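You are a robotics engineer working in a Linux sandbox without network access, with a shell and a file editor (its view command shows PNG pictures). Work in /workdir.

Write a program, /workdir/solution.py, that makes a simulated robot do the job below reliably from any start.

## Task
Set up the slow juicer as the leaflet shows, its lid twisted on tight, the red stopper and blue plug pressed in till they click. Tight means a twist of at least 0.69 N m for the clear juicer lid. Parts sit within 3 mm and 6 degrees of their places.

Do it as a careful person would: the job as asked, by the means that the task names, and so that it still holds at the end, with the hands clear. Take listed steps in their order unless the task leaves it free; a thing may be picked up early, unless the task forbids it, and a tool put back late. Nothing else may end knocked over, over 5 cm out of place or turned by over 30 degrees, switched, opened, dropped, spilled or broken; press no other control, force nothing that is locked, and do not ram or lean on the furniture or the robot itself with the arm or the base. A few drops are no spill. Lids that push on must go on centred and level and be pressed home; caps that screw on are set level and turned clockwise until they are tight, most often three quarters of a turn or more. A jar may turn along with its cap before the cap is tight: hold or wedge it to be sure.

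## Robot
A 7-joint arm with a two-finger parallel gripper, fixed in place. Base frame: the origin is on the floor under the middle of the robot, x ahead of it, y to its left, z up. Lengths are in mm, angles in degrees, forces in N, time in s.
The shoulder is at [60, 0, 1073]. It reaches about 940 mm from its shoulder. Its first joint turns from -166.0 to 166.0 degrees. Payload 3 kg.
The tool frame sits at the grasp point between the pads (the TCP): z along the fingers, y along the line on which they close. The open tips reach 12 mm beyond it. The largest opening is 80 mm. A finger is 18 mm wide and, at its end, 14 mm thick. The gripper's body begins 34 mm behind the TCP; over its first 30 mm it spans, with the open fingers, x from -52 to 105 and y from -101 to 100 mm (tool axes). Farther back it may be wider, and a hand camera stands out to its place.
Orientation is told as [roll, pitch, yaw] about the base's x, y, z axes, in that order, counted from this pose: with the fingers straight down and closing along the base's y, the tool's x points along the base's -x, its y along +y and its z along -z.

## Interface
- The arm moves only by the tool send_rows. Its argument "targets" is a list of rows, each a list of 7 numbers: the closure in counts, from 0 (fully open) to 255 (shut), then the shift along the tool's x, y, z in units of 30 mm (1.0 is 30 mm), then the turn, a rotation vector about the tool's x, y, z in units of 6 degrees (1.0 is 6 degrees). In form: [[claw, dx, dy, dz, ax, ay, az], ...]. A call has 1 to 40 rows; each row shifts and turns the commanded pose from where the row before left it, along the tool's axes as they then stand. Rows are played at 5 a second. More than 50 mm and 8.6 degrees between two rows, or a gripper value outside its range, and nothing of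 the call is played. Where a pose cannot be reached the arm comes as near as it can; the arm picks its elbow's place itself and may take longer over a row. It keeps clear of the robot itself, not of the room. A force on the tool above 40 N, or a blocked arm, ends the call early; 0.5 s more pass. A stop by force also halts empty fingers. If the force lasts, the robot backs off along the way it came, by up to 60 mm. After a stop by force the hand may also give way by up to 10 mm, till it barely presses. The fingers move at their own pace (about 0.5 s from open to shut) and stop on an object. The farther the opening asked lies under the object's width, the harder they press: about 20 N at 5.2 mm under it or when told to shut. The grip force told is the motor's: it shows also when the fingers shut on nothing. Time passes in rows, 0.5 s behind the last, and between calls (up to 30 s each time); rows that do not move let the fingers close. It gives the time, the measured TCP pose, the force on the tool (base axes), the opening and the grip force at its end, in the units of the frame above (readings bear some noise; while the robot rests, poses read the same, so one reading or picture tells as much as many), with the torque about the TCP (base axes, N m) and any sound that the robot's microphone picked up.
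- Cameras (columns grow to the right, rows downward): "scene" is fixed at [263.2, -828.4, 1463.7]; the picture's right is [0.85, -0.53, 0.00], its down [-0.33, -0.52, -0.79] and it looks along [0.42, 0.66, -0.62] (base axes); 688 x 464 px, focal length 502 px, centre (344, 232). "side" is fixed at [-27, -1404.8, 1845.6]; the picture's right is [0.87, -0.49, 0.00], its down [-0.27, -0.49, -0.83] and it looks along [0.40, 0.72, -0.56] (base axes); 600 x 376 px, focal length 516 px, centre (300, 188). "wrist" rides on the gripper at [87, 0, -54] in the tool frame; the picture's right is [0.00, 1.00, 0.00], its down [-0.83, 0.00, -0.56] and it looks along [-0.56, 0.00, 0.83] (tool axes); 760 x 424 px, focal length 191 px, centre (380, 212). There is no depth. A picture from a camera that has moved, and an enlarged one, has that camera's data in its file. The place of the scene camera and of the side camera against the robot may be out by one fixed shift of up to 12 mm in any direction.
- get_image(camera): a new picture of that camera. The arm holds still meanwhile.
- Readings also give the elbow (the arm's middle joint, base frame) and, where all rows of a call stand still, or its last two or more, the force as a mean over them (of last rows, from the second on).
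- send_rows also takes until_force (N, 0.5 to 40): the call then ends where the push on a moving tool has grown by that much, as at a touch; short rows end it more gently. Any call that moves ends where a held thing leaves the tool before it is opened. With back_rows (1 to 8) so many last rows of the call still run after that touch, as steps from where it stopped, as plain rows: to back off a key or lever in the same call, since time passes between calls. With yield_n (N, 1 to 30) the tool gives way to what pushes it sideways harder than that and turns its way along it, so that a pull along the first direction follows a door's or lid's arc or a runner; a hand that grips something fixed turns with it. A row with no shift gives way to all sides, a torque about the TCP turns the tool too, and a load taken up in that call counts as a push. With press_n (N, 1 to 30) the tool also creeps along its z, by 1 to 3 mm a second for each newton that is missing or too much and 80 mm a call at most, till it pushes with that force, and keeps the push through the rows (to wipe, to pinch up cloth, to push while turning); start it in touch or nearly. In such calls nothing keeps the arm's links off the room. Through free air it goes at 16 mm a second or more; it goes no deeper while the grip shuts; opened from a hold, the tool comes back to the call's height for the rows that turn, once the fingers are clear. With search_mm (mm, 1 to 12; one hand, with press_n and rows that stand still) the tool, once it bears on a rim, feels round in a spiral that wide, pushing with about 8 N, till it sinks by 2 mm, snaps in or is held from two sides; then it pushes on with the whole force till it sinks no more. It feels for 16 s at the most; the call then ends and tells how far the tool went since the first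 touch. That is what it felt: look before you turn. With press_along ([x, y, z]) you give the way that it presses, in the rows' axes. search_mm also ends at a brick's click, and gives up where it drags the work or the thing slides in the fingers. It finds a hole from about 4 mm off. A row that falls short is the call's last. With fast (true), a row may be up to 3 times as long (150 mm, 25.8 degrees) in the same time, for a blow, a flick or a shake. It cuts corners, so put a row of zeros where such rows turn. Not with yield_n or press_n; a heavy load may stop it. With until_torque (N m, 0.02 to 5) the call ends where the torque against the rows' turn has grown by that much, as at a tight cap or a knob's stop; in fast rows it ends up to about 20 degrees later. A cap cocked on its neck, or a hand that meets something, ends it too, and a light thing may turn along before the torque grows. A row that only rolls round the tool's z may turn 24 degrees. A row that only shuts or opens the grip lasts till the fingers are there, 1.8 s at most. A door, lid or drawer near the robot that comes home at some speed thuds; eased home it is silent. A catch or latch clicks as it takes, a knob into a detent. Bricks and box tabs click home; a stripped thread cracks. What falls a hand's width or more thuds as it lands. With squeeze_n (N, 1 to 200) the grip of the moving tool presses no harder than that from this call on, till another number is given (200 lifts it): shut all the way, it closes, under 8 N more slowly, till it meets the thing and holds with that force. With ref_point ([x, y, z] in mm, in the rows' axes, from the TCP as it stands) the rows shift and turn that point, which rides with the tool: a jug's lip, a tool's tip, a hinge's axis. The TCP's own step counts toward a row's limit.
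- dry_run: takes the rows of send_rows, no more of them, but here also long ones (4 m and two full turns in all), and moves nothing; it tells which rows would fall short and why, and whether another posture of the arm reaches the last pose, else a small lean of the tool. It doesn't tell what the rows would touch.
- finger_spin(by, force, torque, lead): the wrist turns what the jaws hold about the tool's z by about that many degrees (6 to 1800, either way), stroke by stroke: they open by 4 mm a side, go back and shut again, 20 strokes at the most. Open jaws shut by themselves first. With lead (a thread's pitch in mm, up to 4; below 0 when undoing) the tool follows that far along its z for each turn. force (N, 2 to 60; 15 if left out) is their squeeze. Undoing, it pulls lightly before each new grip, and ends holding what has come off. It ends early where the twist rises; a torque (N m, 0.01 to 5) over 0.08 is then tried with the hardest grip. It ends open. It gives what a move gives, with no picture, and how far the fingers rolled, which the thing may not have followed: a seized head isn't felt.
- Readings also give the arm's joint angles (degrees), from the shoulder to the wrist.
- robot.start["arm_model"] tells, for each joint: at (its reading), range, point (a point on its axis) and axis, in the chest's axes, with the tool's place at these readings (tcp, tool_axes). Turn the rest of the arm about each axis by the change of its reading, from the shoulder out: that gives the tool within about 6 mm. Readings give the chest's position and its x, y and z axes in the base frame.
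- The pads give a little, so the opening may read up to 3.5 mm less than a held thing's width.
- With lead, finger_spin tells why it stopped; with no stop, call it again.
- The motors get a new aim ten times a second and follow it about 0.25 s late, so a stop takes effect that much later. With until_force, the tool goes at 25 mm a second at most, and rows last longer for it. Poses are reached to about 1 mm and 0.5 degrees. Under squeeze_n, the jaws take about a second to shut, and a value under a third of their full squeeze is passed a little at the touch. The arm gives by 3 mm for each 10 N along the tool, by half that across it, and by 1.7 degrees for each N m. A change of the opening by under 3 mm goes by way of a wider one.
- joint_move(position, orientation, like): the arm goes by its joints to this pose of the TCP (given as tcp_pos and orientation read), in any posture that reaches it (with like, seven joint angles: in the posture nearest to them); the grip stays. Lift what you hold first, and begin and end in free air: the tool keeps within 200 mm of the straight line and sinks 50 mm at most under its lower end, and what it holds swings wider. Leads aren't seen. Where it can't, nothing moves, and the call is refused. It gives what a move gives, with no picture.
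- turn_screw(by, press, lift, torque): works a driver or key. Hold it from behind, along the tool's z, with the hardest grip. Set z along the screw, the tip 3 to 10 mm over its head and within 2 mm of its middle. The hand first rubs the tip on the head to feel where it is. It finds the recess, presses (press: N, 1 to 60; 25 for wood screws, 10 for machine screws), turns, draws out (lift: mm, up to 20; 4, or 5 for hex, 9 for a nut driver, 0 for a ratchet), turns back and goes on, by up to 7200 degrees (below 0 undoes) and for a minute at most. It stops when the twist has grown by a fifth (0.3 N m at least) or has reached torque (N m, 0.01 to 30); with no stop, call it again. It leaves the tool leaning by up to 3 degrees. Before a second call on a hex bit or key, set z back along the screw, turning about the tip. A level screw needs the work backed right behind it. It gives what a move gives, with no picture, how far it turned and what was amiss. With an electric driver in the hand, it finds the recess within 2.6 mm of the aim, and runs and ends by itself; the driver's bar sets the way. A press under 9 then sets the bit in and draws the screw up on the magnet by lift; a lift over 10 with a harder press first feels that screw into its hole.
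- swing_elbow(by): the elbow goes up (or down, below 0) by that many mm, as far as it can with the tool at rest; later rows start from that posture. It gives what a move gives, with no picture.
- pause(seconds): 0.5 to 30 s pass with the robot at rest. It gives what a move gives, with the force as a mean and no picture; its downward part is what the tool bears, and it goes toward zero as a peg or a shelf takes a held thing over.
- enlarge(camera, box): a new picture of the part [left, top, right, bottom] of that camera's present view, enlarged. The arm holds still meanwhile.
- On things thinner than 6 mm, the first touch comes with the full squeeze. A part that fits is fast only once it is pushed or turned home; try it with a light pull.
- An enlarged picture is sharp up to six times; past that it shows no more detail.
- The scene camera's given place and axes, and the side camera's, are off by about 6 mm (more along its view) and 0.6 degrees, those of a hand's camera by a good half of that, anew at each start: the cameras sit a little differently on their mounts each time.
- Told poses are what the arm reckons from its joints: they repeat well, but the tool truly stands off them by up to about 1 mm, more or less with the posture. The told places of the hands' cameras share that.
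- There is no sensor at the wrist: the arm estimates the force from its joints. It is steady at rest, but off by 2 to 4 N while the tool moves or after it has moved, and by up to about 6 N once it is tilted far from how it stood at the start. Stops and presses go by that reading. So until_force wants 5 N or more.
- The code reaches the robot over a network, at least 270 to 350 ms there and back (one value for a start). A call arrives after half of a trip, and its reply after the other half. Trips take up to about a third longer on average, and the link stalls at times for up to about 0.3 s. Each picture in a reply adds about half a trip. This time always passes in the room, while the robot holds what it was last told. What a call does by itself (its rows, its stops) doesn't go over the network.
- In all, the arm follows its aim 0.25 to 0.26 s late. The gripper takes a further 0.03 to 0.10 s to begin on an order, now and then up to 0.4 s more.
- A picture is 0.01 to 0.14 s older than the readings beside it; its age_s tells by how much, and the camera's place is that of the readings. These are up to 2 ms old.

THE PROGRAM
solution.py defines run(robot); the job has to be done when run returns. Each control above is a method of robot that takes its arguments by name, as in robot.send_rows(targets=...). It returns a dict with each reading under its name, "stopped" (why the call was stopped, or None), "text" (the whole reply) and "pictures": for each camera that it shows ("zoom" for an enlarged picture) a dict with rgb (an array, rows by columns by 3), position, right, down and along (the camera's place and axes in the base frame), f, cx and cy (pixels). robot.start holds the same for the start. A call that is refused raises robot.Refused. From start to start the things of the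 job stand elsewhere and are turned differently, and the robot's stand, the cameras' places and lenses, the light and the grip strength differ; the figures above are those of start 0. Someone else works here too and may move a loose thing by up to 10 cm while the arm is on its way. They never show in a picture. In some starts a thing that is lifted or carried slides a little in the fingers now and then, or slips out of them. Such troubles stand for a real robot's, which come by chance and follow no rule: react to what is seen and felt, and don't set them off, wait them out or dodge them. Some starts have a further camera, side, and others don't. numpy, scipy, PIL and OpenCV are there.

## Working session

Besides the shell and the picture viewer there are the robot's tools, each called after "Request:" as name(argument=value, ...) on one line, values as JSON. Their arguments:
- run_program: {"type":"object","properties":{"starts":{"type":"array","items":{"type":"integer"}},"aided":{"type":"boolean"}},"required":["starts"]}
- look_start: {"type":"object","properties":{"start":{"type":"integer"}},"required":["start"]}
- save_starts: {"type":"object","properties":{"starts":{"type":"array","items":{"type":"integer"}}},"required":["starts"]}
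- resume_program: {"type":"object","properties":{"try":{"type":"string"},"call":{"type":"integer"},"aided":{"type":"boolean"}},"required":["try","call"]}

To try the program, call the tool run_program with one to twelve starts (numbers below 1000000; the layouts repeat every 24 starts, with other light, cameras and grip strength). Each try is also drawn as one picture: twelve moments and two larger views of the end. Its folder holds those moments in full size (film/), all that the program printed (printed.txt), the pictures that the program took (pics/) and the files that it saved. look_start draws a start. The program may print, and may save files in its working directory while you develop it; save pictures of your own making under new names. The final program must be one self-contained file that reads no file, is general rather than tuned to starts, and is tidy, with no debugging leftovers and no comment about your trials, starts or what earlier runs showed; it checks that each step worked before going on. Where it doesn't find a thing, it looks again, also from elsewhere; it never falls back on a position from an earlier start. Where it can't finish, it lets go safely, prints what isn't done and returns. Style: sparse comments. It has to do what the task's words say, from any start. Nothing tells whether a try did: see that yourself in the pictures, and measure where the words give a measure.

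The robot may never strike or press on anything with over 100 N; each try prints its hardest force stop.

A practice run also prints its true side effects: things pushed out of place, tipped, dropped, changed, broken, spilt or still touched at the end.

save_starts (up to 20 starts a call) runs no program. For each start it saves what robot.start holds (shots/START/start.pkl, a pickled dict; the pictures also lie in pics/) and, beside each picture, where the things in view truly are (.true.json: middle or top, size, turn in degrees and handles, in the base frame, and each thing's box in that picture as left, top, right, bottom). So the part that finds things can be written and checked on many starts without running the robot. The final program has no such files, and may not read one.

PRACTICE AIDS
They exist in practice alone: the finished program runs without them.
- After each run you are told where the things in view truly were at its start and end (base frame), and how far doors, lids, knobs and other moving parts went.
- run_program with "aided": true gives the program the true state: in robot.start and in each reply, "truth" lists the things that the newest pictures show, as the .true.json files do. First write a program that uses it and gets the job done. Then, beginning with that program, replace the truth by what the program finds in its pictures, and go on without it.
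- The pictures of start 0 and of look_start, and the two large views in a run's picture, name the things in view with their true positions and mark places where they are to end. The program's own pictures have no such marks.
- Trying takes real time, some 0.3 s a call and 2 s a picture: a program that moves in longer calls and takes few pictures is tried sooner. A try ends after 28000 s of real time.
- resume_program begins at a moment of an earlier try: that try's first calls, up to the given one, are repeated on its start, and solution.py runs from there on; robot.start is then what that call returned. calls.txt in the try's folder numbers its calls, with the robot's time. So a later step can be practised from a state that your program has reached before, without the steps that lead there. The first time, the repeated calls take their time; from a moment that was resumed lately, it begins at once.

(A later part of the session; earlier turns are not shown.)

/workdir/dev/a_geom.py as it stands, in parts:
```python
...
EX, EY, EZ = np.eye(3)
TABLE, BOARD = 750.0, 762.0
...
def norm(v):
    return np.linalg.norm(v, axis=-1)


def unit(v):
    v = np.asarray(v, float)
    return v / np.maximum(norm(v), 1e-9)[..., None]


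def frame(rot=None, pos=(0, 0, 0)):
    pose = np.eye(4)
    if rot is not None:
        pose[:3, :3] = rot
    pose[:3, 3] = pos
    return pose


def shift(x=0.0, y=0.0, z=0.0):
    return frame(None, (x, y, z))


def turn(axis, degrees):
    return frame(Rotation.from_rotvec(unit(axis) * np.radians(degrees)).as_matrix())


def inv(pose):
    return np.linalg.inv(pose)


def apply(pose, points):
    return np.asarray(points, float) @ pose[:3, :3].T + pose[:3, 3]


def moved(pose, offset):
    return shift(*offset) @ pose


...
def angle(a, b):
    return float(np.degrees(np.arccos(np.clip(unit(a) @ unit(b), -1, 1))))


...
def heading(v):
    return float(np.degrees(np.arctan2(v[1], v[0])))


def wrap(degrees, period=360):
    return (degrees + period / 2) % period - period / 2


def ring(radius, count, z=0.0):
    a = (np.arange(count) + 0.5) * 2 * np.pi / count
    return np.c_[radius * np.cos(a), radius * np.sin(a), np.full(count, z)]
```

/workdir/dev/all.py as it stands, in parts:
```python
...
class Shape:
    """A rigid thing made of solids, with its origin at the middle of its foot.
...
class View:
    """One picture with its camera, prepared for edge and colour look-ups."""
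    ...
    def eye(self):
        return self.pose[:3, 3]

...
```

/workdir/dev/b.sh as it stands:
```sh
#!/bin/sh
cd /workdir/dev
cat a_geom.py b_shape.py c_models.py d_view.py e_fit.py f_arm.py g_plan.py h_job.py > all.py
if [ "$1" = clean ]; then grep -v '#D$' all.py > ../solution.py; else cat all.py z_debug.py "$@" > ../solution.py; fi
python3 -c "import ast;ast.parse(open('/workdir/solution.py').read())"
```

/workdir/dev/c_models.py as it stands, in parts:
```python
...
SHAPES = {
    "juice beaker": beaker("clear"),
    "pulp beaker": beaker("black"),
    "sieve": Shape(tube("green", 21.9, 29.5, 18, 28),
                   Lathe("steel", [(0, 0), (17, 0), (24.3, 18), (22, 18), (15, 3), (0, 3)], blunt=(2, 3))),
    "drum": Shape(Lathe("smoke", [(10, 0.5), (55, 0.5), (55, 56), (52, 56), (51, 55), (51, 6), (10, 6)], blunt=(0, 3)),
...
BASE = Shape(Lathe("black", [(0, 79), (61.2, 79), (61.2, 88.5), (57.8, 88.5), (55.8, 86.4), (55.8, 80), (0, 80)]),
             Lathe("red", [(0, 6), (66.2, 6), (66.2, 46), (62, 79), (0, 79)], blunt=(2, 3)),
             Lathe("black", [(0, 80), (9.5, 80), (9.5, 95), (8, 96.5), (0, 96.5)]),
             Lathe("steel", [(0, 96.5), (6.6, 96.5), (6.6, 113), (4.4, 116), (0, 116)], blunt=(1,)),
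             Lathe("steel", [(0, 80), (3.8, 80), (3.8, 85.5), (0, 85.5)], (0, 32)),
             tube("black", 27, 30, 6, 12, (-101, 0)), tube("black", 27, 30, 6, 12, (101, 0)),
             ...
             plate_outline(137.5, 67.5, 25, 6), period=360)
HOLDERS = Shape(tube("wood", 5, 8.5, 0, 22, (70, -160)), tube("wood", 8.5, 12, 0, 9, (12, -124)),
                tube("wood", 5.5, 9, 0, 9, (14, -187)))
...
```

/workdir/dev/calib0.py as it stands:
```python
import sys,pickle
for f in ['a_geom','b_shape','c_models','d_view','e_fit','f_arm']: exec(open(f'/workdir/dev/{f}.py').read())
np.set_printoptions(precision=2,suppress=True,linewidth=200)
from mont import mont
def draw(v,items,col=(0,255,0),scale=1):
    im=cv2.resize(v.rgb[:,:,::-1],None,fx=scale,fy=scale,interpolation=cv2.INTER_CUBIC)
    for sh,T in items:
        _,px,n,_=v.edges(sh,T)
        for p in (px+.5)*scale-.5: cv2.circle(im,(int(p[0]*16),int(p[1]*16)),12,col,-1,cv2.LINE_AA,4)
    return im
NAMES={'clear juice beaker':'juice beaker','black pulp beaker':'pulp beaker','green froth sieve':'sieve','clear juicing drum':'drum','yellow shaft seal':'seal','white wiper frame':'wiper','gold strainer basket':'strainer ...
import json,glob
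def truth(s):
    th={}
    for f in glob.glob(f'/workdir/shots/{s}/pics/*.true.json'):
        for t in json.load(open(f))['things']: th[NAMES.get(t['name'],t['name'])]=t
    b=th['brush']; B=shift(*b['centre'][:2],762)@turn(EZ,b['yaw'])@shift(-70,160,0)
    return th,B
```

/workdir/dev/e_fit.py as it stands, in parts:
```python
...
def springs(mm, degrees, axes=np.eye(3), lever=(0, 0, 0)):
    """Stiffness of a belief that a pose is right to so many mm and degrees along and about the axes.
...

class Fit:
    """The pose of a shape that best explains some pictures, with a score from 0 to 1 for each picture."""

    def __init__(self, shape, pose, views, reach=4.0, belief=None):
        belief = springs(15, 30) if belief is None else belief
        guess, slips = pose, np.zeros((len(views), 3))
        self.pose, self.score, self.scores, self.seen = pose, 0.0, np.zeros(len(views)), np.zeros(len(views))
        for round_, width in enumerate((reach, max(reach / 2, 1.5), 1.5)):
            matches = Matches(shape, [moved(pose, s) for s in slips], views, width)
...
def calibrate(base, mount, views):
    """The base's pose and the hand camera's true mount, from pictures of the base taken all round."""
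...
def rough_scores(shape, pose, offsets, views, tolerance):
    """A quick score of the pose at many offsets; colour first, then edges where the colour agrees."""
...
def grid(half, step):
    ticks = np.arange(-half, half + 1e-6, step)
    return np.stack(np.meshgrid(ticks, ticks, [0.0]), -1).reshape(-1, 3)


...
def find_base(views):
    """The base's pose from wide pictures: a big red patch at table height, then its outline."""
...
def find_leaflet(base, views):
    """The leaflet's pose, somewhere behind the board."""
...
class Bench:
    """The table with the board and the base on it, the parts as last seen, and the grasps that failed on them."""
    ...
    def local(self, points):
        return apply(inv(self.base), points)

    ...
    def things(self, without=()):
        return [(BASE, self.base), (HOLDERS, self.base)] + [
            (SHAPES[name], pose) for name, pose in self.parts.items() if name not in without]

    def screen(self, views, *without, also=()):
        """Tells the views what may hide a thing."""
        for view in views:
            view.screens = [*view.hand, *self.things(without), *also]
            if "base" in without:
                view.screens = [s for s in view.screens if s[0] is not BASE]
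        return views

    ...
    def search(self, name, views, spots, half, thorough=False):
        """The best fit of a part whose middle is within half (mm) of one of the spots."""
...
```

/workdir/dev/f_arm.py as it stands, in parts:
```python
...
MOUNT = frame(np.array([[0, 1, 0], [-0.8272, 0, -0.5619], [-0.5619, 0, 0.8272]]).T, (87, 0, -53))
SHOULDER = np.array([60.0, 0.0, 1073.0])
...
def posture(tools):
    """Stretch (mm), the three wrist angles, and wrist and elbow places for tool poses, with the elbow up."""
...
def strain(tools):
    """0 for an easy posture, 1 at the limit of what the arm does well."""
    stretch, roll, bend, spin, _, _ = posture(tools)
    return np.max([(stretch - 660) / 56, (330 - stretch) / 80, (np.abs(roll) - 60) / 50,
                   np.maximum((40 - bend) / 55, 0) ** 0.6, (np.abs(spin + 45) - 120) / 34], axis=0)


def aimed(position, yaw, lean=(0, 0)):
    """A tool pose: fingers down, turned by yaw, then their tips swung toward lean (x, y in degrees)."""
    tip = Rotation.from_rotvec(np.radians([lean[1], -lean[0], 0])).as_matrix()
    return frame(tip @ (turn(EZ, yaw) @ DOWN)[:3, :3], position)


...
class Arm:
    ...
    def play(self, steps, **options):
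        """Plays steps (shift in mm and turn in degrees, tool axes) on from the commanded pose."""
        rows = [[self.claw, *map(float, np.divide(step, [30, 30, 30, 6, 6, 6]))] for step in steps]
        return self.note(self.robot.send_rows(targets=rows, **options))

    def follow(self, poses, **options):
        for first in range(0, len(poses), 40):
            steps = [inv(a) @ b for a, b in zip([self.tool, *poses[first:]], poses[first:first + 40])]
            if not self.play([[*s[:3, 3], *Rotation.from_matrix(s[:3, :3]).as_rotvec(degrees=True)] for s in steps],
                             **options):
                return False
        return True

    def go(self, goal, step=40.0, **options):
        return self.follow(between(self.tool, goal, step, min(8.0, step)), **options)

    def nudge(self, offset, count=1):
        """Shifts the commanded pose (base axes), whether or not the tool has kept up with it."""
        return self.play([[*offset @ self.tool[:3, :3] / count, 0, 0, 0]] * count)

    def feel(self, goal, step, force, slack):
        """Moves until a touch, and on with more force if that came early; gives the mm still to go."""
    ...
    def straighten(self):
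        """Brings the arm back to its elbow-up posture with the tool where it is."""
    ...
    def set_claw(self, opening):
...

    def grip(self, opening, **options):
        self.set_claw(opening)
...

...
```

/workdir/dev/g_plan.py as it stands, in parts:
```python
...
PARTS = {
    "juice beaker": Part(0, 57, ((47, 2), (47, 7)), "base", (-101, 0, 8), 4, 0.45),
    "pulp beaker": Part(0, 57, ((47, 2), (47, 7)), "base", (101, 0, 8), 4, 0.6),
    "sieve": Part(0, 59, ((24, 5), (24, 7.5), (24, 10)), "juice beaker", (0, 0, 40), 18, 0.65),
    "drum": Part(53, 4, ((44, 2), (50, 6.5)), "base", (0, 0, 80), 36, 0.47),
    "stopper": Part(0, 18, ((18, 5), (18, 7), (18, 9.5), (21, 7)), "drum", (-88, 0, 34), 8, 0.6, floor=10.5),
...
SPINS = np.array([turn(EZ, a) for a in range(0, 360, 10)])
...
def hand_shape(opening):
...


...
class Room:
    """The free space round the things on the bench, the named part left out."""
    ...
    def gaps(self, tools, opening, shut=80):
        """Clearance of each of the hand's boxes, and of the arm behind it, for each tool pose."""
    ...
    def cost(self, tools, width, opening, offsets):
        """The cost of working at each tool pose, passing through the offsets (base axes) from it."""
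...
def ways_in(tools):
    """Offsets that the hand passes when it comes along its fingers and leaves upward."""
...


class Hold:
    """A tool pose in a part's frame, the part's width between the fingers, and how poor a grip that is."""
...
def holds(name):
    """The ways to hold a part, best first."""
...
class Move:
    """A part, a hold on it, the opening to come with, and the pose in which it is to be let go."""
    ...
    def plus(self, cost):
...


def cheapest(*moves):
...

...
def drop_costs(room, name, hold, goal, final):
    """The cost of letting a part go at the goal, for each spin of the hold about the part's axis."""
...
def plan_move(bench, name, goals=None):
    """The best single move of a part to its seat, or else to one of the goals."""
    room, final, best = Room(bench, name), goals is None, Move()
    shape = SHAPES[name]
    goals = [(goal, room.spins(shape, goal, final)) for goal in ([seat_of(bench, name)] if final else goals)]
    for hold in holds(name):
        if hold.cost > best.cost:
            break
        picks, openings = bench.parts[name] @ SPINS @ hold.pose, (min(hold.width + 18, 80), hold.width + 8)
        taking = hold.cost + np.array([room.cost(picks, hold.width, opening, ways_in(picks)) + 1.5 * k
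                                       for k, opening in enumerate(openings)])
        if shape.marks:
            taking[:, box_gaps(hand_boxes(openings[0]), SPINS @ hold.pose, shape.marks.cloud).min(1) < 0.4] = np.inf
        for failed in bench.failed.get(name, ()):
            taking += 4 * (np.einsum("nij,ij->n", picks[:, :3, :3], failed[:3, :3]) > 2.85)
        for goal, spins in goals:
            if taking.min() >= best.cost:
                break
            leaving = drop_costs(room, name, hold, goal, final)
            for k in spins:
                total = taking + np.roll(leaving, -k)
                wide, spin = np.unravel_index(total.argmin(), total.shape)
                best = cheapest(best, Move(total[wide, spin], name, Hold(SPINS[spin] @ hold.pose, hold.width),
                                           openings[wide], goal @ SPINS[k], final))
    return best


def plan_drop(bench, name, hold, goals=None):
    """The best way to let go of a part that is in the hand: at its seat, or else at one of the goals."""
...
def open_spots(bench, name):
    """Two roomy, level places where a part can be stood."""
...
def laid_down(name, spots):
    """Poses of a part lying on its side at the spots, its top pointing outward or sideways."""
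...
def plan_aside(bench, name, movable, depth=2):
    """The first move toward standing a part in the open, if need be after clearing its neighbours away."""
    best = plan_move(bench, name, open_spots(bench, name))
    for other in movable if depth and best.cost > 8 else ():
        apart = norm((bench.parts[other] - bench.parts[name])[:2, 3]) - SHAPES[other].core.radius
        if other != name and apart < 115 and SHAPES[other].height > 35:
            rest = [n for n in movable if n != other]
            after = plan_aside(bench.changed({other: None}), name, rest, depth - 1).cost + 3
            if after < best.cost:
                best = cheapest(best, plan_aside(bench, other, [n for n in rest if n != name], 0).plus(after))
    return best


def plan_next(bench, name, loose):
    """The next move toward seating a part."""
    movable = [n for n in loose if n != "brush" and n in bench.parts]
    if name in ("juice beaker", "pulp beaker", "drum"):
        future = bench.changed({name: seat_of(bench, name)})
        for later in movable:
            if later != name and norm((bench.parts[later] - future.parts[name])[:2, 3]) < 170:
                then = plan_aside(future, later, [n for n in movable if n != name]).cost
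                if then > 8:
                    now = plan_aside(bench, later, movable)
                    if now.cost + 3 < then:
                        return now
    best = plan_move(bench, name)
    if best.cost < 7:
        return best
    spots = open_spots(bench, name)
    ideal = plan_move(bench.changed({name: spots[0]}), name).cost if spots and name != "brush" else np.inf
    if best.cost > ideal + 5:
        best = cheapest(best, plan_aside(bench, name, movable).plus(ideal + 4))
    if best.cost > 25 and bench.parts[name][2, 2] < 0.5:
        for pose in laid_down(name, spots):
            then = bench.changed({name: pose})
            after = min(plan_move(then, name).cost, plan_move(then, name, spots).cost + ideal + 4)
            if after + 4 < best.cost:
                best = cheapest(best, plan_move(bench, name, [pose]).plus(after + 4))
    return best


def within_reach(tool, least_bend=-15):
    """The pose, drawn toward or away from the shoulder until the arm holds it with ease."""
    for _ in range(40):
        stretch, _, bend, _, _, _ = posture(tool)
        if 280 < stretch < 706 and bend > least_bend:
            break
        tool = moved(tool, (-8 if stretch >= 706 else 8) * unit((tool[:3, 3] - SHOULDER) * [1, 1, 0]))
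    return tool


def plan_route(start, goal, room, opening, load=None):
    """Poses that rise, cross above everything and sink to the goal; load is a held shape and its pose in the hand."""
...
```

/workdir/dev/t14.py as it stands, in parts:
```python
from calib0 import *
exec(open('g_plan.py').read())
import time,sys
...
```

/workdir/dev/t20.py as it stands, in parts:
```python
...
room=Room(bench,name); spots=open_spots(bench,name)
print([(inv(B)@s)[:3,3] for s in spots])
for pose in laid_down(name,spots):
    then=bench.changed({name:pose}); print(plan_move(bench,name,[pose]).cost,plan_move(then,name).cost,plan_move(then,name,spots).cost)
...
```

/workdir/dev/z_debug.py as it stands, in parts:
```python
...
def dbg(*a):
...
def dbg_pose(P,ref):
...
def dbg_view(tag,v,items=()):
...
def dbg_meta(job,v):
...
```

```bash
cd /workdir/dev; python3 - <<'E'
s=open('t20.py').read()
s=s[:s.index('for pose in laid')]+'''
pose=laid_down(name,spots)[0]
for h in holds(name):
    if abs(h.pose[2,2])<0.01:
        picks=bench.parts[name]@SPINS@h.pose
        print(h.cost,room.cost(picks,24,32,ways_in(picks))); print(drop_costs(room,name,h,pose,False))
        k=np.argsort(strain(picks)+10*(picks[:,2,2]>-0.3))[:8]; print(np.degrees(np.arccos(-picks[k,2,2])),strain(picks[k])); print(room.gaps(picks[k],32,24))
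        break
'''
exec(s)
E
```

```text
[array([ 320., -160.,    0.]), array([-100., -200.,    0.])]
5.5 [inf inf inf inf inf inf inf inf inf inf inf inf inf inf inf inf inf inf inf inf inf inf inf inf inf inf inf inf inf inf inf inf inf inf inf inf]
[inf inf inf inf inf inf inf 3.5 2.9 3.1 5.3 inf inf inf inf inf inf inf inf inf inf inf inf inf inf inf inf inf inf inf inf inf inf inf inf inf]
[22. 32. 42. 52. 12. 62. 72.  2.] [0.6 0.6 0.8 1.  1.1 1.1 1.2 1.6]
[[  2.1   8.5  20.   26.    7.8  -3.2   0.    0.  -37.5]
 [  1.3   7.4  16.2  20.4   0.  -23.5   0.    0.  -27.6]
 [  0.8   6.8  12.   12.9   0.  -43.1 -17.9   0.  -32.5]
 [  0.6   6.6   7.3   5.1   0.  -61.4 -35.8   0.  -49.1]
 [  3.3  10.   23.1  26.   26.    0.    0.   17.1 -18.6]
 [  0.8   3.4   2.5  -2.9   0.  -65.9 -52.7   0.  -47.3]
 [  1.3  -1.5  -2.4 -10.8 -10.3 -79.9 -57.9  -3.9 -87.5]
 [  4.7  11.8  25.6  26.   26.    0.   12.4  26.    8.7]]
```

```bash
cd /workdir/dev; python3 - <<'E'
p=open('g_plan.py').read()
p=p.replace('''    best = plan_move(bench, name, open_spots(bench, name))
''','''    spots = open_spots(bench, name)
    best = plan_move(bench, name, spots)
    if best.cost > 22 and bench.parts[name][2, 2] < 0.5:
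        best = cheapest(best, plan_move(bench, name, laid_down(name, spots)).plus(12))
''').replace("if need be after clearing its neighbours away.","if need be after turning it or clearing its neighbours.")
a=p.index('    if best.cost > 25 and bench.parts[name][2, 2] < 0.5:'); b=p.index('def within_reach')
p=p[:a]+'    return best\n\n\n'+p[b:]
open('g_plan.py','w').write(p)
E
timeout 560 python3 t14.py 18
cat > h_job.py <<'E'
# ---------------------------------------------------------------- the job

FINDING_ORDER = ["brush", "hopper", "sieve", "strainer", "auger", "seal", "plug", "stopper", "wiper", "lid", "drum",
                 "pulp beaker", "pusher", "juice beaker"]
LID_TRAVEL, LID_TORQUES = 2.3, (0.95, 0.85, 0.75, 0.75)


class Trouble(Exception):
    """A step did not go as planned."""


def facing(point, distance, yaw, lean=(0, 0), off=15):
    """A tool pose whose camera sees a point from a distance, off degrees from the way of the fingers."""
    tool = aimed((0, 0, 0), yaw, lean)
    ray = np.array([-np.sin(np.radians(off)), 0, np.cos(np.radians(off))])
    return moved(tool, point - tool[:3, :3] @ (distance * ray + MOUNT[:3, 3]))


def around(shape, pose, margin):
    cloud = apply(pose, shape.hull)
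    return (cloud[:, None] + margin * np.vstack([np.eye(3), -np.eye(3)])).reshape(-1, 3)


def mismatch(shape, a, b):
    """How many mm and degrees two poses of a shape differ by; a round shape's spin does not count."""
    spin = abs(wrap(heading((inv(a) @ b)[:3, 0]), shape.period)) if shape.period else 0
    return norm(apply(a, shape.middle) - apply(b, shape.middle)), max(angle(a[:3, 2], b[:3, 2]), spin)


class Eyes:
    """Moves the hand about the bench and keeps track of what is where."""

    def __init__(self, robot):
        self.robot, self.arm, self.bench = robot, Arm(robot), None
        self.loose, self.held, self.in_hand = list(PARTS), None, None
        self.last_seen, self.clues = {}, []

    def look(self, points=None):
        view = self.arm.look(points)
        view.hand = [(hand_shape(self.arm.width), self.arm.tool)]
        dbg_meta(self, view)  #D
        return view

    def look_wide(self):
        view = View(self.robot.get_image(camera="wrist")["pictures"]["wrist"], self.arm.tool, self.arm.mount)
        view.screens = view.hand = [(hand_shape(self.arm.width), self.arm.tool)]
        return view

    def travel(self, goal):
        load = self.held and (SHAPES[self.held], self.in_hand)
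        arrived = self.arm.follow(plan_route(self.arm.tool, goal, Room(self.bench, self.held), self.arm.width, load))
        dbg("  travel err", dbg_pose(self.arm.tool, goal), "strain", float(strain(goal)), "elbow", np.array(self.arm.reply["elbow"]) - posture(self.arm.tool)[5], self.arm.reply["joint angles"])  #D
        if not arrived or norm(self.arm.tool[:3, 3] - goal[:3, 3]) > 8:
            raise Trouble("the arm did not get where it was sent")

    def overlook(self, x, y=-100, height=330, yaw=0):
        """A picture of the bench from above a place in the base's frame."""
        base = self.bench.base
        self.travel(within_reach(aimed(apply(base, (np.clip(x, -430, 430), y, height)), heading(base[:3, 1]) + yaw), 22))
        self.arm.straighten()
        return self.look()

    def spot_base(self):
        """A first pose of the base, from the start's pictures or else from a look round."""
        pictures = self.robot.start["pictures"]
        sets = [View(pictures["wrist"])], [View(p) for camera, p in pictures.items() if camera != "wrist"]
        for views in sets:
            yield find_base(views), sets[0] + sets[1]
        for way in (0, 45, -45):
            self.arm.go(aimed(apply(turn(EZ, way), (450, 0, 100)) + SHOULDER, way))
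            views = [self.look_wide()]
            yield find_base(views), views

    def learn_bench(self):
        """Finds the base and calibrates the hand camera on it."""
        for fit, wide in self.spot_base():
            dbg("base guess", fit and fit.score)  #D
            if fit is None or fit.score < 0.25:
                continue
            self.bench = Bench(fit.pose, find_leaflet(fit.pose, wide).pose)
            outward, views = heading(fit.pose[:3, 3] - SHOULDER), []
            for yaw, distance, off in ((-95, 300, 12), (0, 260, 35), (95, 300, 12), (180, 300, 4)):
                self.travel(within_reach(facing(apply(fit.pose, 60 * EZ), distance, outward + yaw, off=off), 22))
                views.append(self.look(around(BASE, fit.pose, 10)))
            base, mount = calibrate(fit.pose, MOUNT, views)
            dbg("base", base[:3, 3], heading(base[:3, 0]), "mount", mount[:3, 3], Fit(BASE, base, views, 1.5).scores)  #D
            if Fit(BASE, base, views, 1.5).score > 0.33:
                self.bench.base, self.arm.mount = base, mount
                return views
        raise Trouble("the motor base was not found")

    def survey(self):
        views = []
        for x in (-400, -200, 0, 200, 400):
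            views.append(self.overlook(x))
            if x == 200:
                fit = find_leaflet(self.bench.base, [self.look_wide()])
                if fit.score > 0.3:
                    self.bench.leaflet = fit.pose
                dbg("leaflet", fit.score, dbg_pose(fit.pose, self.bench.base))  #D
        return views

    def locate(self, name, views, centre=None, half=150, needed=0.55):
        """Searches the pictures for a loose part, near a centre or everywhere, and notes its place."""
        shape, bench, usual = SHAPES[name], self.bench, PARTS[name].usual
        if centre is None:
            spots = apply(bench.base, [(x, y, 0) for x in range(-500, 501, 100) for y in range(-220, 200, 100)])
        else:
            spots = centre + grid(half - 50, 100)
        fits = [bench.search(name, views, spots, 50)]
        if name == "brush":
            fits.append(Fit(shape, bench.base @ BRUSH_STAND, views, 3, STANDING))
        if max((f.score for f in fits if f), default=0) < 0.8 * usual:
            fits.append(bench.search(name, views, spots, 50, thorough=True))
        best = max((f for f in fits if f), key=lambda f: f.score * (1 if f.pose[2, 2] > 0.7 else 0.8), default=None)
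        dbg("locate", name, [f and round(f.score, 2) for f in fits], best and dbg_pose(best.pose, bench.base))  #D
        if best is None or best.score < needed * usual:
            return False
        bench.parts[name] = best.pose
        return True

    def find_all(self, views):
        for name in FINDING_ORDER:
            if name not in self.bench.parts:
                self.locate(name, views)
        for v in views[-5:]: dbg_view("survey", v, self.bench.things())  #D

    def lose(self, name, spot, clues=()):
        self.bench.parts.pop(name, None)
        self.last_seen[name], self.clues = spot, list(clues)

    def find(self, name):
        """Looks for a part whose place is not known: near where it was, then everywhere, then from elsewhere."""
        spot, views = self.last_seen.pop(name, None), self.clues
        self.clues = []
        if spot is not None:
            x = self.bench.local(spot)[0]
            views += [self.overlook(x - 90), self.overlook(x + 90)]
            if self.locate(name, views, spot, needed=0.75):
                return
        views += self.survey()
        if self.locate(name, views, needed=0.7):
            return
        views += [self.overlook(x, -60, 300, 80 * np.sign(x)) for x in (400, 150, -150, -400)]
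        if not self.locate(name, views):
            raise Trouble(f"the {name} was not found")

    def review(self, name):
        """Looks over a part's surroundings and notes what has been moved since it was last seen."""
        bench = self.bench
        x = bench.local(bench.parts[name][:3, 3])[0]
        views, doubtful = [self.overlook(x)], {}
        for other in self.loose:
            if other in bench.parts and abs(bench.local(bench.parts[other][:3, 3])[0] - x) < 280:
                pose, belief = bench.parts[other], STANDING if other == "brush" else None
                fit = Fit(SHAPES[other], pose, bench.screen(views, other), 3, belief)
                dbg("    check", other, fit.score / PARTS[other].usual, fit.seen[0])  #D
                if fit.seen[0] > 0.6 and (fit.score < 0.6 * PARTS[other].usual
                                          or mismatch(SHAPES[other], fit.pose, pose)[0] > 8):
                    doubtful[other] = pose
        if doubtful:
            views.append(self.overlook(x - 150 * np.sign(x)))
            for other, pose in doubtful.items():
                if not self.locate(other, views, pose[:3, 3], needed=0.7):
                    dbg("  not found again", other)  #D
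            dbg_view("review", views[0], bench.things())  #D

    def confirm(self, name, views, reach):
        """Refines a loose part's pose, if the newest picture bears it out."""
        shape, pose = SHAPES[name], self.bench.parts[name]
        standing = name == "brush" and mismatch(shape, pose, self.bench.base @ BRUSH_STAND)[0] < 8
        fit = Fit(shape, pose, self.bench.screen(views, name), reach, STANDING if standing else None)
        dbg("  confirm", name, fit.scores / PARTS[name].usual, fit.seen, dbg_pose(fit.pose, pose)); dbg_view(name, views[-1], [(shape, fit.pose)])  #D
        if fit.seen[-1] > 0.25 and fit.scores[-1] < 0.62 * PARTS[name].usual:
            self.lose(name, pose[:3, 3], views[-1:])
            raise Trouble(f"the {name} is not where it was")
        self.bench.parts[name] = fit.pose
        if max(mismatch(shape, fit.pose, pose)) > 8:
            raise Trouble(f"the {name} has shifted")

    def see_in_hand(self, view, width):
        """Notes how the held part lies in the fingers, which it may have slid in."""
        shape, tool = SHAPES[self.held], self.arm.tool
        pose, views = tool @ self.in_hand, self.bench.screen([view], self.held)
        lever = tool[:3, 3] - apply(pose, shape.middle)
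        kept = Fit(shape, pose, views, 3, springs([2, 0.5, 2], [2, 4, 2], tool[:3, :3], lever))
        offsets, options = grid(18, 2)[:, [0, 2, 1]] @ tool[:3, :3].T, []
        for tilt in range(-36, 37, 4):
            option = tool @ turn(EY, tilt) @ self.in_hand
            scores = rough_scores(shape, option, offsets, views, 1.5)
            options.append((scores.max(), moved(option, offsets[scores.argmax()])))
        fits = [Fit(shape, option, views, 3, springs([5, 0.7, 5], [3, 8, 3], tool[:3, :3], lever))
                for _, option in sorted(options, key=lambda o: -o[0])[:3]]
        slid = max(fits, key=lambda f: f.score)
        best = slid if slid.score > 1.15 * kept.score + 0.03 else kept
        dbg("  in hand", kept.score, slid.score, best.seen, "tool", inv(tool)[:3, :3] @ (best.pose - pose)[:3, 3], dbg_pose(best.pose, pose), "SLID" * (best is slid))  #D
        self.in_hand = inv(tool) @ best.pose

    def see_host(self, name, view):
        """The small shift of a part's host against its noted pose, as seen from close by."""
        host, bench = PARTS[name].host, self.bench
        shape, pose = (BASE, bench.base) if host == "base" else (SHAPES[host], bench.parts[host])
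        bench.screen([view], host, name, also=[(SHAPES[name], self.arm.tool @ self.in_hand)])
        fit = Fit(shape, pose, [view], 2, springs([0.6, 0.6, 0.1], [0.1, 0.1, 0.3]))
        dbg("  host", fit.score, fit.seen, dbg_pose(fit.pose, pose)); dbg_view(name + " hover", view, [(shape, fit.pose), (SHAPES[name], self.arm.tool @ self.in_hand)])  #D
        return fit.pose @ inv(pose)

    def see_seated(self, name, seat):
        """True if a part sits in its seat; its pose is noted as seen."""
        shape, bench = SHAPES[name], self.bench
        views = bench.screen([self.look(around(shape, seat, 14))], name)
        fit = Fit(shape, seat, views, 3, springs(5, 5))
        mm, degrees = mismatch(shape, fit.pose, seat)
        dbg("  seated", name, fit.score / PARTS[name].usual, fit.seen, dbg_pose(fit.pose, seat)); dbg_view(name + " seated", views[0], [(shape, fit.pose)])  #D
        if mm > 2.5 or degrees > 4.5 or fit.score < 0.8 * PARTS[name].usual:
            leans = [np.eye(4)] + [turn(axis, tilt) for axis in ring(1, 8) for tilt in (8, 18)]
            offsets, options = np.vstack([grid(8, 4) + z * EZ for z in range(0, PARTS[name].entry + 6, 3)]), []
            for lean in leans:
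                scores = rough_scores(shape, seat @ lean, offsets, views, 2.0)
                options.append((scores.max(), moved(seat @ lean, offsets[scores.argmax()])))
            other = max((Fit(shape, pose, views, 4) for _, pose in sorted(options, key=lambda o: -o[0])[:4]),
                        key=lambda f: f.score)
            fit = other if other.score > 1.15 * fit.score else fit
            mm, degrees = mismatch(shape, fit.pose, seat)
            dbg("  seated again", name, fit.score / PARTS[name].usual, other.score / PARTS[name].usual, dbg_pose(fit.pose, seat))  #D
        if fit.seen[0] > 0.25 and fit.score < 0.45 * PARTS[name].usual:
            self.lose(name, seat[:3, 3], views)
            return False
        if mm > 3.2 or degrees > 6:
            bench.parts[name] = fit.pose
            return False
        spin = heading((inv(seat) @ fit.pose)[:3, 0]) if shape.period else 0
        bench.parts[name] = moved(seat, (fit.pose - seat)[:3, 3] * [1, 1, 0]) @ turn(EZ, spin)
        return True


class Job(Eyes):
    """Takes the parts one by one and seats them."""

    def check_grip(self, width):
        if self.arm.width < max(width - 6, 1.2):
            name, self.held = self.held, None
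            self.lose(name, self.arm.tool[:3, 3])
            raise Trouble(f"the {name} is not in the fingers")

    def take(self, move):
        name, arm, bench, hold = move.name, self.arm, self.bench, move.hold
        shape, back = SHAPES[name], hold.pose @ shift(z=-45)
        near = bench.parts[name] @ back
        arm.set_claw(move.opening)
        self.travel(within_reach(moved(near, max(BOARD + 150 - near[2, 3], 40) * EZ)))
        views = [self.look(around(shape, bench.parts[name], 40))]
        self.confirm(name, views, 4)
        self.travel(bench.parts[name] @ back)
        views.append(self.look(around(shape, bench.parts[name], 10)))
        self.confirm(name, views, 3)
        grasp = bench.parts[name] @ hold.pose
        bench.failed[name] = [*bench.failed.get(name, ()), grasp]
        arm.go(grasp @ shift(z=-30))
        if arm.feel(grasp, 5, 9, 2.5) > 3.5:
            raise Trouble(f"the fingers did not get round the {name}")
        dbg("  grasp err", dbg_pose(arm.tool, grasp))  #D
        self.in_hand = inv(arm.tool) @ bench.parts[name]
        self.in_hand = shift(y=-(self.in_hand @ hold.pose)[1, 3]) @ self.in_hand
        arm.grip(0)
        if abs(arm.width - hold.width + 1) > 4 or arm.width < 1.2:
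            arm.grip(move.opening)
            raise Trouble(f"the fingers did not close well on the {name}")
        self.held = name
        bench.failed[name].pop()
        arm.go(moved(arm.tool, 35 * EZ), 12)
        self.check_grip(hold.width)

    def hover(self, move):
        """Brings the held part over its goal, which is chosen anew if the part has slid."""
        name, arm, bench, shape = move.name, self.arm, self.bench, SHAPES[move.name]
        for _ in range(4):
            above = moved(move.goal, (PARTS[name].entry * move.final + 15) * EZ)
            try:
                self.travel(above @ inv(self.in_hand))
            finally:
                self.check_grip(move.hold.width)
            view = self.look(np.vstack([around(shape, above, 14), around(shape, move.goal, 15)]))
            self.see_in_hand(view, move.hold.width)
            mm, degrees = mismatch(shape, arm.tool @ self.in_hand, above)
            if mm < 4 and degrees < 4:
                return move, self.see_host(name, view) @ move.goal if move.final else move.goal
            hold = Hold(inv(self.in_hand), move.hold.width)
            again = plan_drop(bench, name, hold, None if move.final else [move.goal])
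            move = again if again.name else self.way_to_park(hold)
        raise Trouble(f"the {name} does not stay put in the fingers")

    def way_to_park(self, hold):
        spots = open_spots(self.bench, self.held)
        move = plan_drop(self.bench, self.held, hold, spots)
        if not move.name:
            move = plan_drop(self.bench, self.held, hold, laid_down(self.held, spots))
        if not move.name:
            carried = (self.arm.tool @ self.in_hand)[:3, :3]
            low = (SHAPES[self.held].hull @ carried.T)[:, 2].min()
            move = Move(0, self.held, hold, 80, frame(carried, spots[0][:3, 3] - low * EZ))
        return move

    def insert(self, name, goal, search):
        """Lowers the held part into its seat; False if it bears on something higher up."""
        arm, end = self.arm, goal @ inv(self.in_hand)
        arm.go(moved(end, (PARTS[name].entry + 4) * EZ), 10)
        left = arm.feel(moved(end, -4 * EZ), 2, 7, 5.8) - 4
        dbg("  down", dbg_pose(arm.tool @ self.in_hand, goal))  #D
        if left > 2.2 and search and arm.width > 1.2:
            arm.play([np.zeros(6)] * 10, press_n=12, search_mm=4, press_along=[float(v) for v in -arm.tool[2, :3]])
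            left = arm.feel(moved(arm.tool, (end[2, 3] - 4 - arm.tool[2, 3]) * EZ), 2, 7, 5.8) - 4
            dbg("  searched", dbg_pose(arm.tool @ self.in_hand, goal))  #D
        return left < 2.2

    def click_in(self, name, goal):
        """Presses a stopper home, pushing toward the drum as well so that the drum does not tip."""
        arm, end = self.arm, goal @ inv(self.in_hand)
        inward, pushed = unit((self.bench.parts["drum"] - goal)[:3, 3] * [1, 1, 0]), np.zeros(3)
        arm.go(moved(end, 14 * EZ), 5)
        arm.go(moved(end, 7 * EZ), 2)
        start, rest, arm.heard = arm.tool[:3, 3], arm.force, ""
        for step in range(20):
            offset = -1.2 * EZ + 1.2 * inward * (step > 1)
            pushed += offset
            going = arm.nudge(offset)
            off, push = (arm.tool - end)[:3, 3], arm.force - rest
            if not going or "snap" in arm.heard or norm(push) > 26 or off[2] < -2 or off @ inward > 4.5:
                break
        dbg("  click", step, arm.heard, off[2], off @ inward, push)  #D
        arm.nudge(arm.tool[:3, 3] - start - pushed, 3)
        return "snap" in arm.heard or abs(off[2]) < 1.2 and push[2] > 12

    def release(self, width):
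        arm, name = self.arm, self.held
        self.bench.parts[name], self.held = arm.tool @ self.in_hand, None
        arm.grip(width + 8)
        arm.go(arm.tool @ shift(z=-45), 12)

    def put(self, move):
        """Carries out the second half of a move; True if the part now sits in its seat."""
        name, arm = move.name, self.arm
        for attempt in range(4):
            move, goal = self.hover(move)
            if not move.final:
                arm.feel(moved(goal @ inv(self.in_hand), -4 * EZ), 2, 6, 9)
                break
            done = self.click_in(name, goal) if PARTS[name].floor else self.insert(name, goal, attempt or name == "brush")
            self.check_grip(move.hold.width)
            if done:
                break
            arm.go(moved(arm.tool, (goal[2, 3] + PARTS[name].entry + 15 - (arm.tool @ self.in_hand)[2, 3]) * EZ), 5)
            if attempt == 2:
                move = self.way_to_park(Hold(inv(self.in_hand), move.hold.width))
        self.check_grip(move.hold.width)
        self.release(move.hold.width)
        if not move.final or not self.see_seated(name, move.goal):
            return False
        if PARTS[name].floor:
            self.see_seated("drum", self.bench.parts["drum"])
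        return True

    def tighten_lid(self):
        """Turns the lid clockwise by its chute until the wrist feels the twist asked for."""
        arm, lid = self.arm, self.bench.parts["lid"]
        grasp = aimed(apply(lid, 78 * EZ), heading(lid[:3, 3] - SHOULDER) + 165)
        arm.set_claw(66)
        for torque in LID_TORQUES:
            self.travel(grasp @ shift(z=-45))
            if arm.feel(grasp, 5, 9, 2.5) > 3.5:
                raise Trouble("the fingers did not get round the lid's chute")
            arm.grip(0)
            arm.nudge(-1.5 * EZ)
            before, rest = arm.tool, arm.reply["torque"][2]
            arm.play([(0, 0, 0.1, 0, 0, 5)] * 40, until_torque=torque)
            tight = "torque" in str(arm.reply["stopped"])
            dbg("  twist", torque, tight, wrap(heading(before[:3, 0]) - heading(arm.tool[:3, 0]) - 150) + 150, arm.reply["torque"][2] - rest, arm.heard)  #D
            arm.grip(66)
            arm.go(arm.tool @ shift(z=-45), 12)
            if tight:
                return self.see_seated("lid", moved(lid, -LID_TRAVEL * EZ))
        raise Trouble("the lid does not get tight")

    def recover(self):
        """Frees the hand after a step has failed."""
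        arm = self.arm
        if self.held:
            with contextlib.suppress(Trouble):
                self.put(self.way_to_park(Hold(inv(self.in_hand), arm.width + 1)))
        if not self.held and arm.tool[2, 3] < BOARD + 280:
            arm.go(arm.tool @ shift(z=-35), 10, until_force=15)

    def install(self, name):
        reason, reviewed = "too many tries", False
        for _ in range(12):
            try:
                if name not in self.bench.parts:
                    self.find(name)
                if not reviewed:
                    self.review(name)
                move = plan_next(self.bench, name, self.loose)
                dbg("MOVE", move.name, move.final, move.cost, move.name and angle(move.hold.pose[:3, 2], -EZ), move.opening, "t", _N[0])  #D
                if not move.name:
                    self.lose(name, self.bench.parts[name][:3, 3])
                    raise Trouble(f"the hand cannot get at the {name}")
                self.take(move)
                if self.put(move) and (name != "lid" or self.tighten_lid()):
                    self.loose.remove(name)
                    return
            except (Trouble, self.robot.Refused) as trouble:
                reason = str(trouble)
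                dbg("TROUBLE", reason, "t", _N[0])  #D
                self.recover()
        raise Trouble(reason)


def run(robot):
    job = Job(robot)
    try:
        job.find_all(job.learn_bench() + job.survey())
        for name in PARTS:
            job.install(name)
        job.overlook(0)
        print("The juicer is set up.")
    except (Trouble, robot.Refused) as trouble:
        print(f"Stopped, as {trouble}. Not done: {', '.join(job.loose) or 'moving the hand clear'}.")
E
python3 - <<'E'
p=open('/workdir/dev/c_models.py').read()
p=p.replace('HOLDERS = Shape(','BRUSH_STAND = shift(70, -160, 0)\nHOLDERS = Shape(')
open('/workdir/dev/c_models.py','w').write(p)
p=open('/workdir/dev/e_fit.py').read()
p=p.replace('class Fit:','STANDING = springs([0.6, 0.6, 0.3], 2.5, lever=(0, 0, -50))\n\n\nclass Fit:')
open('/workdir/dev/e_fit.py','w').write(p)
E
./b.sh
```

```text
18 *plug:23.1/90 plug:6.5/45 seal:6.4/0 hopper:5.4/45 pusher:9.1/60 brush:6.3/45 17
```

```bash
cd /workdir
cat > dev/s.py <<'E'
import sys,glob,re
def summary(run):
    L=[l.rstrip() for l in open(run+'/log.txt')]
    out=[]; cur=''
    for l in L:
        s=re.sub(r'\s+',' ',l.strip())
        if l.startswith('    . '):
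            m=re.search(r'\| (.*)',s); x=m.group(1) if m else ''
            if 'stopped' in x and 'as much as was asked' not in x and 'torque' not in x and 'it sank' not in x or 'heard' in x and 'snap' not in x or 'short' in x: out.append('!'+s.split()[1]+' '+x[:130])
            continue
        if s.startswith('MOVE'):
            m=re.match(r'MOVE (.*) (True|False) (\S+) (\S+)',s); cur=m.group(1)
            out.append(('' if m.group(2)=='True' else '*')+cur[:5])
        elif s.startswith(('TROUBLE','not found','seated again','searched','base guess')): out.append('['+s[:90]+']')
        elif s.startswith('twist'): out.append('['+s+']')
        elif s.startswith('click'): out.append('['+' '.join(s.split()[:5])+']')
        elif 'SLID' in s: out.append('['+s+']')
        elif s.startswith('locate') and cur: out.append('['+s+']')
    g=[float(m.group(1)) for l in L for m in [re.search(r' w \S+ (\S+) \|',l)] if m]
    print(run.split('/')[-1],'grip',max(g),' '.join(out).replace(' d=',' ').replace('tilt=','t').replace('yaw=','y'),'|',open(run+'/printed.txt').read()[-400:].strip())
if '-v' in sys.argv:
    k=sys.argv.index('-v'); run=glob.glob(f'/workdir/runs/{sys.argv[1]}*')[0]; t0,t1=map(float,sys.argv[k+1:k+3]); t=0
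    for l in open(run+'/log.txt'):
        s=re.sub(r'\s+',' ',l.strip())
        if l.startswith('    . '):
            t=float(s.split()[1]); s=re.sub(r' T \[.*?\]','',s).replace('; the commanded pose now lies on the row\'s line, as far along as the tool got','').replace('the force on the tool changed by as much as was asked','force')
            s=re.sub(r'mean force: \[.*?\]','',s)
            if '-r' not in sys.argv: continue
        if t0<=t<=t1 and not s.startswith('check') : print(s[:230])
else:
    for a in sys.argv[1:]:
        for run in sorted(glob.glob(f'/workdir/runs/{a}*')): summary(run)
E
```

```text
(no output)
```

Request:
run_program(starts=[4,0])

```text
start 4: the program ran to its end; ended at 707 s after 402 calls; force stops 0; side effects: none; picture: runs/015_start4/film.png
truly, at the start (base frame, mm): clear juice beaker middle [211.0, 356.0, 786.0], turned 54.0 degrees; black pulp beaker middle [779.0, -69.0, 779.0], turned -151.0 degrees; green froth sieve middle [535.0, 70.0, 776.0], turned 100.0 degrees; clear juicing drum middle [316.0, 689.0, 790.0], turned -98.0 degrees; yellow shaft seal middle [396.0, 354.0, 768.0], turned -21.0 degrees; white wiper frame middle [131.0, 538.0, 794.0], turned 114.0 degrees; gold strainer basket middle [296.0, 452.0, 800.0], turned 48.0 degrees; brown auger middle [543.0, 191.0, 805.0], turned 30.0 degrees; red hopper middle [851.0, 96.0, 783.0], turned 105.0 degrees; black pusher middle [704.0, 55.0, 801.0], turned -166.0 degrees; orange cleaning brush middle [479.0, 211.0, 818.0], turned -45.0 degrees; clear juicer lid middle [725.0, 233.0, 810.0], turned -45.0 degrees; red spout stopper middle [293.0, 349.0, 774.0], turned 76.0 degrees; blue pulp plug middle [472.0, 125.0, 774.0],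 turned 90.0 degrees; juicer motor base middle [543.0, 373.0, 820.0], turned -45.0 degrees; beige prep board middle [501.0, 331.0, 767.0], turned -45.0 degrees
truly, at the end (base frame, mm): clear juice beaker middle [471.0, 446.0, 799.0], turned 54.0 degrees; black pulp beaker middle [615.0, 302.0, 799.0], turned 169.0 degrees; green froth sieve middle [472.0, 446.0, 824.0], turned 41.0 degrees; clear juicing drum middle [550.0, 233.0, 821.0], turned 0.0 degrees; yellow shaft seal middle [396.0, 354.0, 768.0], turned -21.0 degrees; white wiper frame middle [131.0, 538.0, 794.0], turned 114.0 degrees; gold strainer basket middle [296.0, 452.0, 800.0], turned 48.0 degrees; brown auger middle [543.0, 190.0, 805.0], turned 29.0 degrees; red hopper middle [851.0, 96.0, 783.0], turned 105.0 degrees; black pusher middle [704.0, 55.0, 801.0], turned -165.0 degrees; orange cleaning brush middle [483.0, 213.0, 819.0], turned -45.0 degrees; clear juicer lid middle [725.0, 234.0, 810.0], turned -45.0 degrees; red spout stopper middle [469.0, 216.0, 854.0], turned 154.0 degrees; blue pulp plug middle [627.0, 212.0, 783.0], turned 170.0 degrees
Stopped, as the plug was not found. Not done: plug, seal, wiper, strainer, auger, lid, hopper, pusher, brush.

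start 0: the program ran to its end; ended at 1271 s after 570 calls; force stops 0; side effects: none; picture: runs/015_start0/film.png
truly, at the start (base frame, mm): clear juice beaker middle [593.0, 52.0, 791.0], turned -90.0 degrees; black pulp beaker middle [660.0, -509.0, 786.0], turned 139.0 degrees; green froth sieve middle [555.0, -488.0, 776.0], turned 4.0 degrees; clear juicing drum middle [818.0, 229.0, 790.0], turned 156.0 degrees; yellow shaft seal middle [634.0, -36.0, 768.0], turned 158.0 degrees; white wiper frame middle [609.0, 342.0, 794.0], turned -111.0 degrees; gold strainer basket middle [572.0, 180.0, 800.0], turned 136.0 degrees; brown auger middle [589.0, -216.0, 805.0], turned -163.0 degrees; red hopper middle [777.0, -459.0, 783.0], turned -60.0 degrees; black pusher middle [598.0, -371.0, 801.0], turned 12.0 degrees; orange cleaning brush middle [588.0, -140.0, 818.0], turned -90.0 degrees; clear juicer lid middle [751.0, -285.0, 810.0], turned -4.0 degrees; red spout stopper middle [502.0, 41.0, 762.0], turned 159.0 degrees; blue pulp plug middle [552.0, -101.0, 774.0], turned 124.0 degrees
truly, at the end (base frame, mm): clear juice beaker middle [749.0, 31.0, 799.0], turned 119.0 degrees; black pulp beaker middle [748.0, -171.0, 799.0], turned -103.0 degrees; green froth sieve middle [749.0, 31.0, 824.0], turned 4.0 degrees; clear juicing drum middle [749.0, -68.0, 870.0], turned -90.0 degrees; yellow shaft seal middle [749.0, -70.0, 854.0], turned -174.0 degrees; white wiper frame middle [748.0, -71.0, 880.0], turned -87.0 degrees; gold strainer basket middle [749.0, -71.0, 886.0], turned -41.0 degrees; brown auger middle [749.0, -70.0, 903.0], turned 147.0 degrees; red hopper middle [749.0, -69.0, 991.0], turned 73.0 degrees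; black pusher middle [749.0, -70.0, 989.0], turned -87.0 degrees; orange cleaning brush middle [695.0, -136.0, 827.0], turned -69.0 degrees; clear juicer lid middle [749.0, -69.0, 936.0], turned 178.0 degrees; red spout stopper middle [749.0, 19.0, 888.0], turned -130.0 degrees; blue pulp plug middle [748.0, -155.0, 889.0], turned -70.0 degrees; juicer motor base middle [749.0, -70.0, 820.0], turned -90.0 degrees; beige prep board middle [688.0, -70.0, 767.0], turned -90.0 degrees
The juicer is set up.
```

```bash
cd /workdir; python3 dev/s.py 015
```

```text
015_start0 grip 20.8 [base guess 0.36] juice pulp  sieve drum [locate stopper [0.57] [-111.2 -247.1 -12.2] t1.2 y-89.9] stopp [click 6 snap 1.08 2.31] plug [click 8 2.75 4.56 [-2.1] [click 7 3.26 4.51 [-0.5] [click 7 3.1 4.58 [] plug [click 7 snap 1.78 2.06] [seated again plug 1.19 1.19 [ 0.6 -1.9 1.9] t5.9 y-0.4] seal wiper strai auger lid [TROUBLE the lid is not where it was t 535.8] [locate lid [0.34] [236.9 -93.4 -0.2] t0.2 y0.0] lid [twist 0.95 False 199.4 0.16 snap] [twist 0.85 False 199.5 0.28 snap] [twist 0.75 True 31.6 0.01 snap] hoppe pushe brush [seated again brush 1.46 1.18 [ 3.4 -0. 1.6] t1.0 y-0.0] brush [searched [ 1.1 -1. 0.2] t0.4 y-1.1] [seated again brush 1.49 1.49 [3.1 0.8 1.8] t0.9 y0.0] brush [searched [ 0.5 -0.4 25. ] t0.1 y-1.0] [searched [ 4.3 2.1 -1.3] t0.4 y-0.2] [seated again brush 1.38 1.53 [2.8 0.3 1.5] t1.0 y-0.0] brush [searched [3.3 1.7 1.1] t1.5 y0.1] [seated again brush 1.39 1.17 [4.2 0.5 1.6] t0.7 y-0.0] brush [searched [ 0.5 -0.3 24.9] t0.2 y0.4] [searched [-0.2 0.9 17.8] t0.5 y0.1] [in hand 0.24 0.39 [0.8] tool [ -4.1 1.3 -12. ] [ 6.4 -0.2 11. ] t11.6 y-0.3 SLID] brush !1058.0 stopped in row 3: the held thing left the tool; the commanded pose is now the measured one [TROUBLE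 the brush is not in the fingers t 1058.0] [locate brush [0.29, 0.02] [ 264.1 -233.6 1.4] t6.7 y0.4] brush [TROUBLE the brush is not where it was t 1075.7] [locate brush [0.12, 0.03, 0.58] [ 177.2 -212.6 5. ] t88.0 y61.0] brush [in hand 0.33 0.47 [1.] tool [ 4. -0.6 -1.8] [-1.1 0.6 4.3] t2.9 y0.0 SLID] [searched [-1.2 -1.3 4.6] t0.7 y-0.3] [searched [-2.1 -0.7 2.9] t0.4 y-1.0] [searched [-1.5 0.1 1.9] t0.4 y-1.1] [seated again brush 1.38 1.37 [ 0. -0. 4.4] t0.5 y-0.0] brush [searched [-2.3 -0.1 1.7] t1.3 y0.0] [seated again brush 1.52 1.52 [-2. 0.1 1.7] t0.8 y-0.0] | The juicer is set up.
015_start4 grip 27.9 [base guess 0.4] juice [locate hopper [0.38, 0.38] [413.6 21.5 0. ] t1.0 y-90.1] pulp  [locate auger [0.44] [ 127.8 -131.6 2.3] t2.5 y-0.0] sieve [locate stopper [0.53] [-158.3 -193.6 5.3] t6.3 y-92.2] drum stopp [click 5 snap 1.54 1.82] [locate brush [0.19, 0.18, 0.2] [ 54.4 -62.9 -0.2] t16.0 y-134.4] [not found again brush] plug [click 7 snap 1.55 3.4] [seated again plug 1.17 1.18 [-0.2 1.1 1.4] t6.3 y0.0] [locate pusher [0.46] [ 343.1 -112.6 -0.9] t2.8 y-0.0] plug [click 6 -0.73 5.33 [0.2] [click 6 -0.85 5.21 [] [click 11 0.48 4.66 [11.] [seated again plug 0.0 0.0 [-0. -1.4 -3.8] t2.9 y0.0] [locate plug [0.18, 0.21] [174.2 -54.1 6.6] t19.3 y0.6] [locate plug [0.14, 0.18] [176. -55.4 4.5] t9.4 y-179.7] [locate plug [0.2, 0.21] [170.9 -54.4 6.4] t20.8 y-131.4] [TROUBLE the plug was not found t 399.8] [locate plug [0.16, 0.17] [167.7 -54.6 6.3] t31.9 y1.0] [locate plug [0.19, 0.2] [170.2 -55.5 5.7] t18.8 y-0.1] [TROUBLE the plug was not found t 434.0] [locate plug [0.15, 0.15] [167.8 -53.9 8.3] t33.2 y5.0] [locate plug [0.22, 0.21] [170.8 -53.6 6.5] t23.3 y2.2] [TROUBLE the plug was not found t 467.8] [locate plug [0.17, 0.17] [169.1 -55.2 7.5] t27.4 y3.4] [locate plug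 [0.21, 0.19] [170.1 -53.5 7.1] t27.2 y2.9] [TROUBLE the plug was not found t 502.6] [locate plug [0.16, 0.17] [176.3 -57.1 5.8] t8.1 y-179.8] [locate plug [0.19, 0.21] [170.3 -54.5 5.8] t21.9 y-0.1] [TROUBLE the plug was not found t 537.6] [locate plug [0.16, 0.17] [170. -49.4 9.2] t38.6 y-133.4] [locate plug [0.18, 0.22] [169.8 -54.1 7. ] t24.5 y-90.6] [TROUBLE the plug was not found t 571.6] [locate plug [0.16, 0.15] [169.4 -53.9 7.4] t30.3 y3.8] [locate plug [0.2, 0.2] [169.8 -53.6 6.1] t26.3 y3.1] [TROUBLE the plug was not found t 605.2] [locate plug [0.17, 0.17] [170. -51.4 7.7] t33.5 y-91.8] [locate plug [0.21, 0.21] [170. -55.3 6.5] t20.8 y2.4] [TROUBLE the plug was not found t 638.7] [locate plug [0.17, 0.17] [167.6 -54.2 7.2] t31.2 y3.6] [locate plug [0.2, 0.21] [170.1 -54.7 6.1] t20.3 y135.2] [TROUBLE the plug was not found t 673.1] [locate plug [0.16, 0.18] [172.1 -50.4 7. ] t32.0 y-91.4] [locate plug [0.21, 0.21] [170.7 -55.4 6. ] t18.3 y1.6] [TROUBLE the plug was not found t 706.8] | Stopped, as the plug was not found. Not done: plug, seal, wiper, strainer, auger, lid, hopper, pusher, brush.
```

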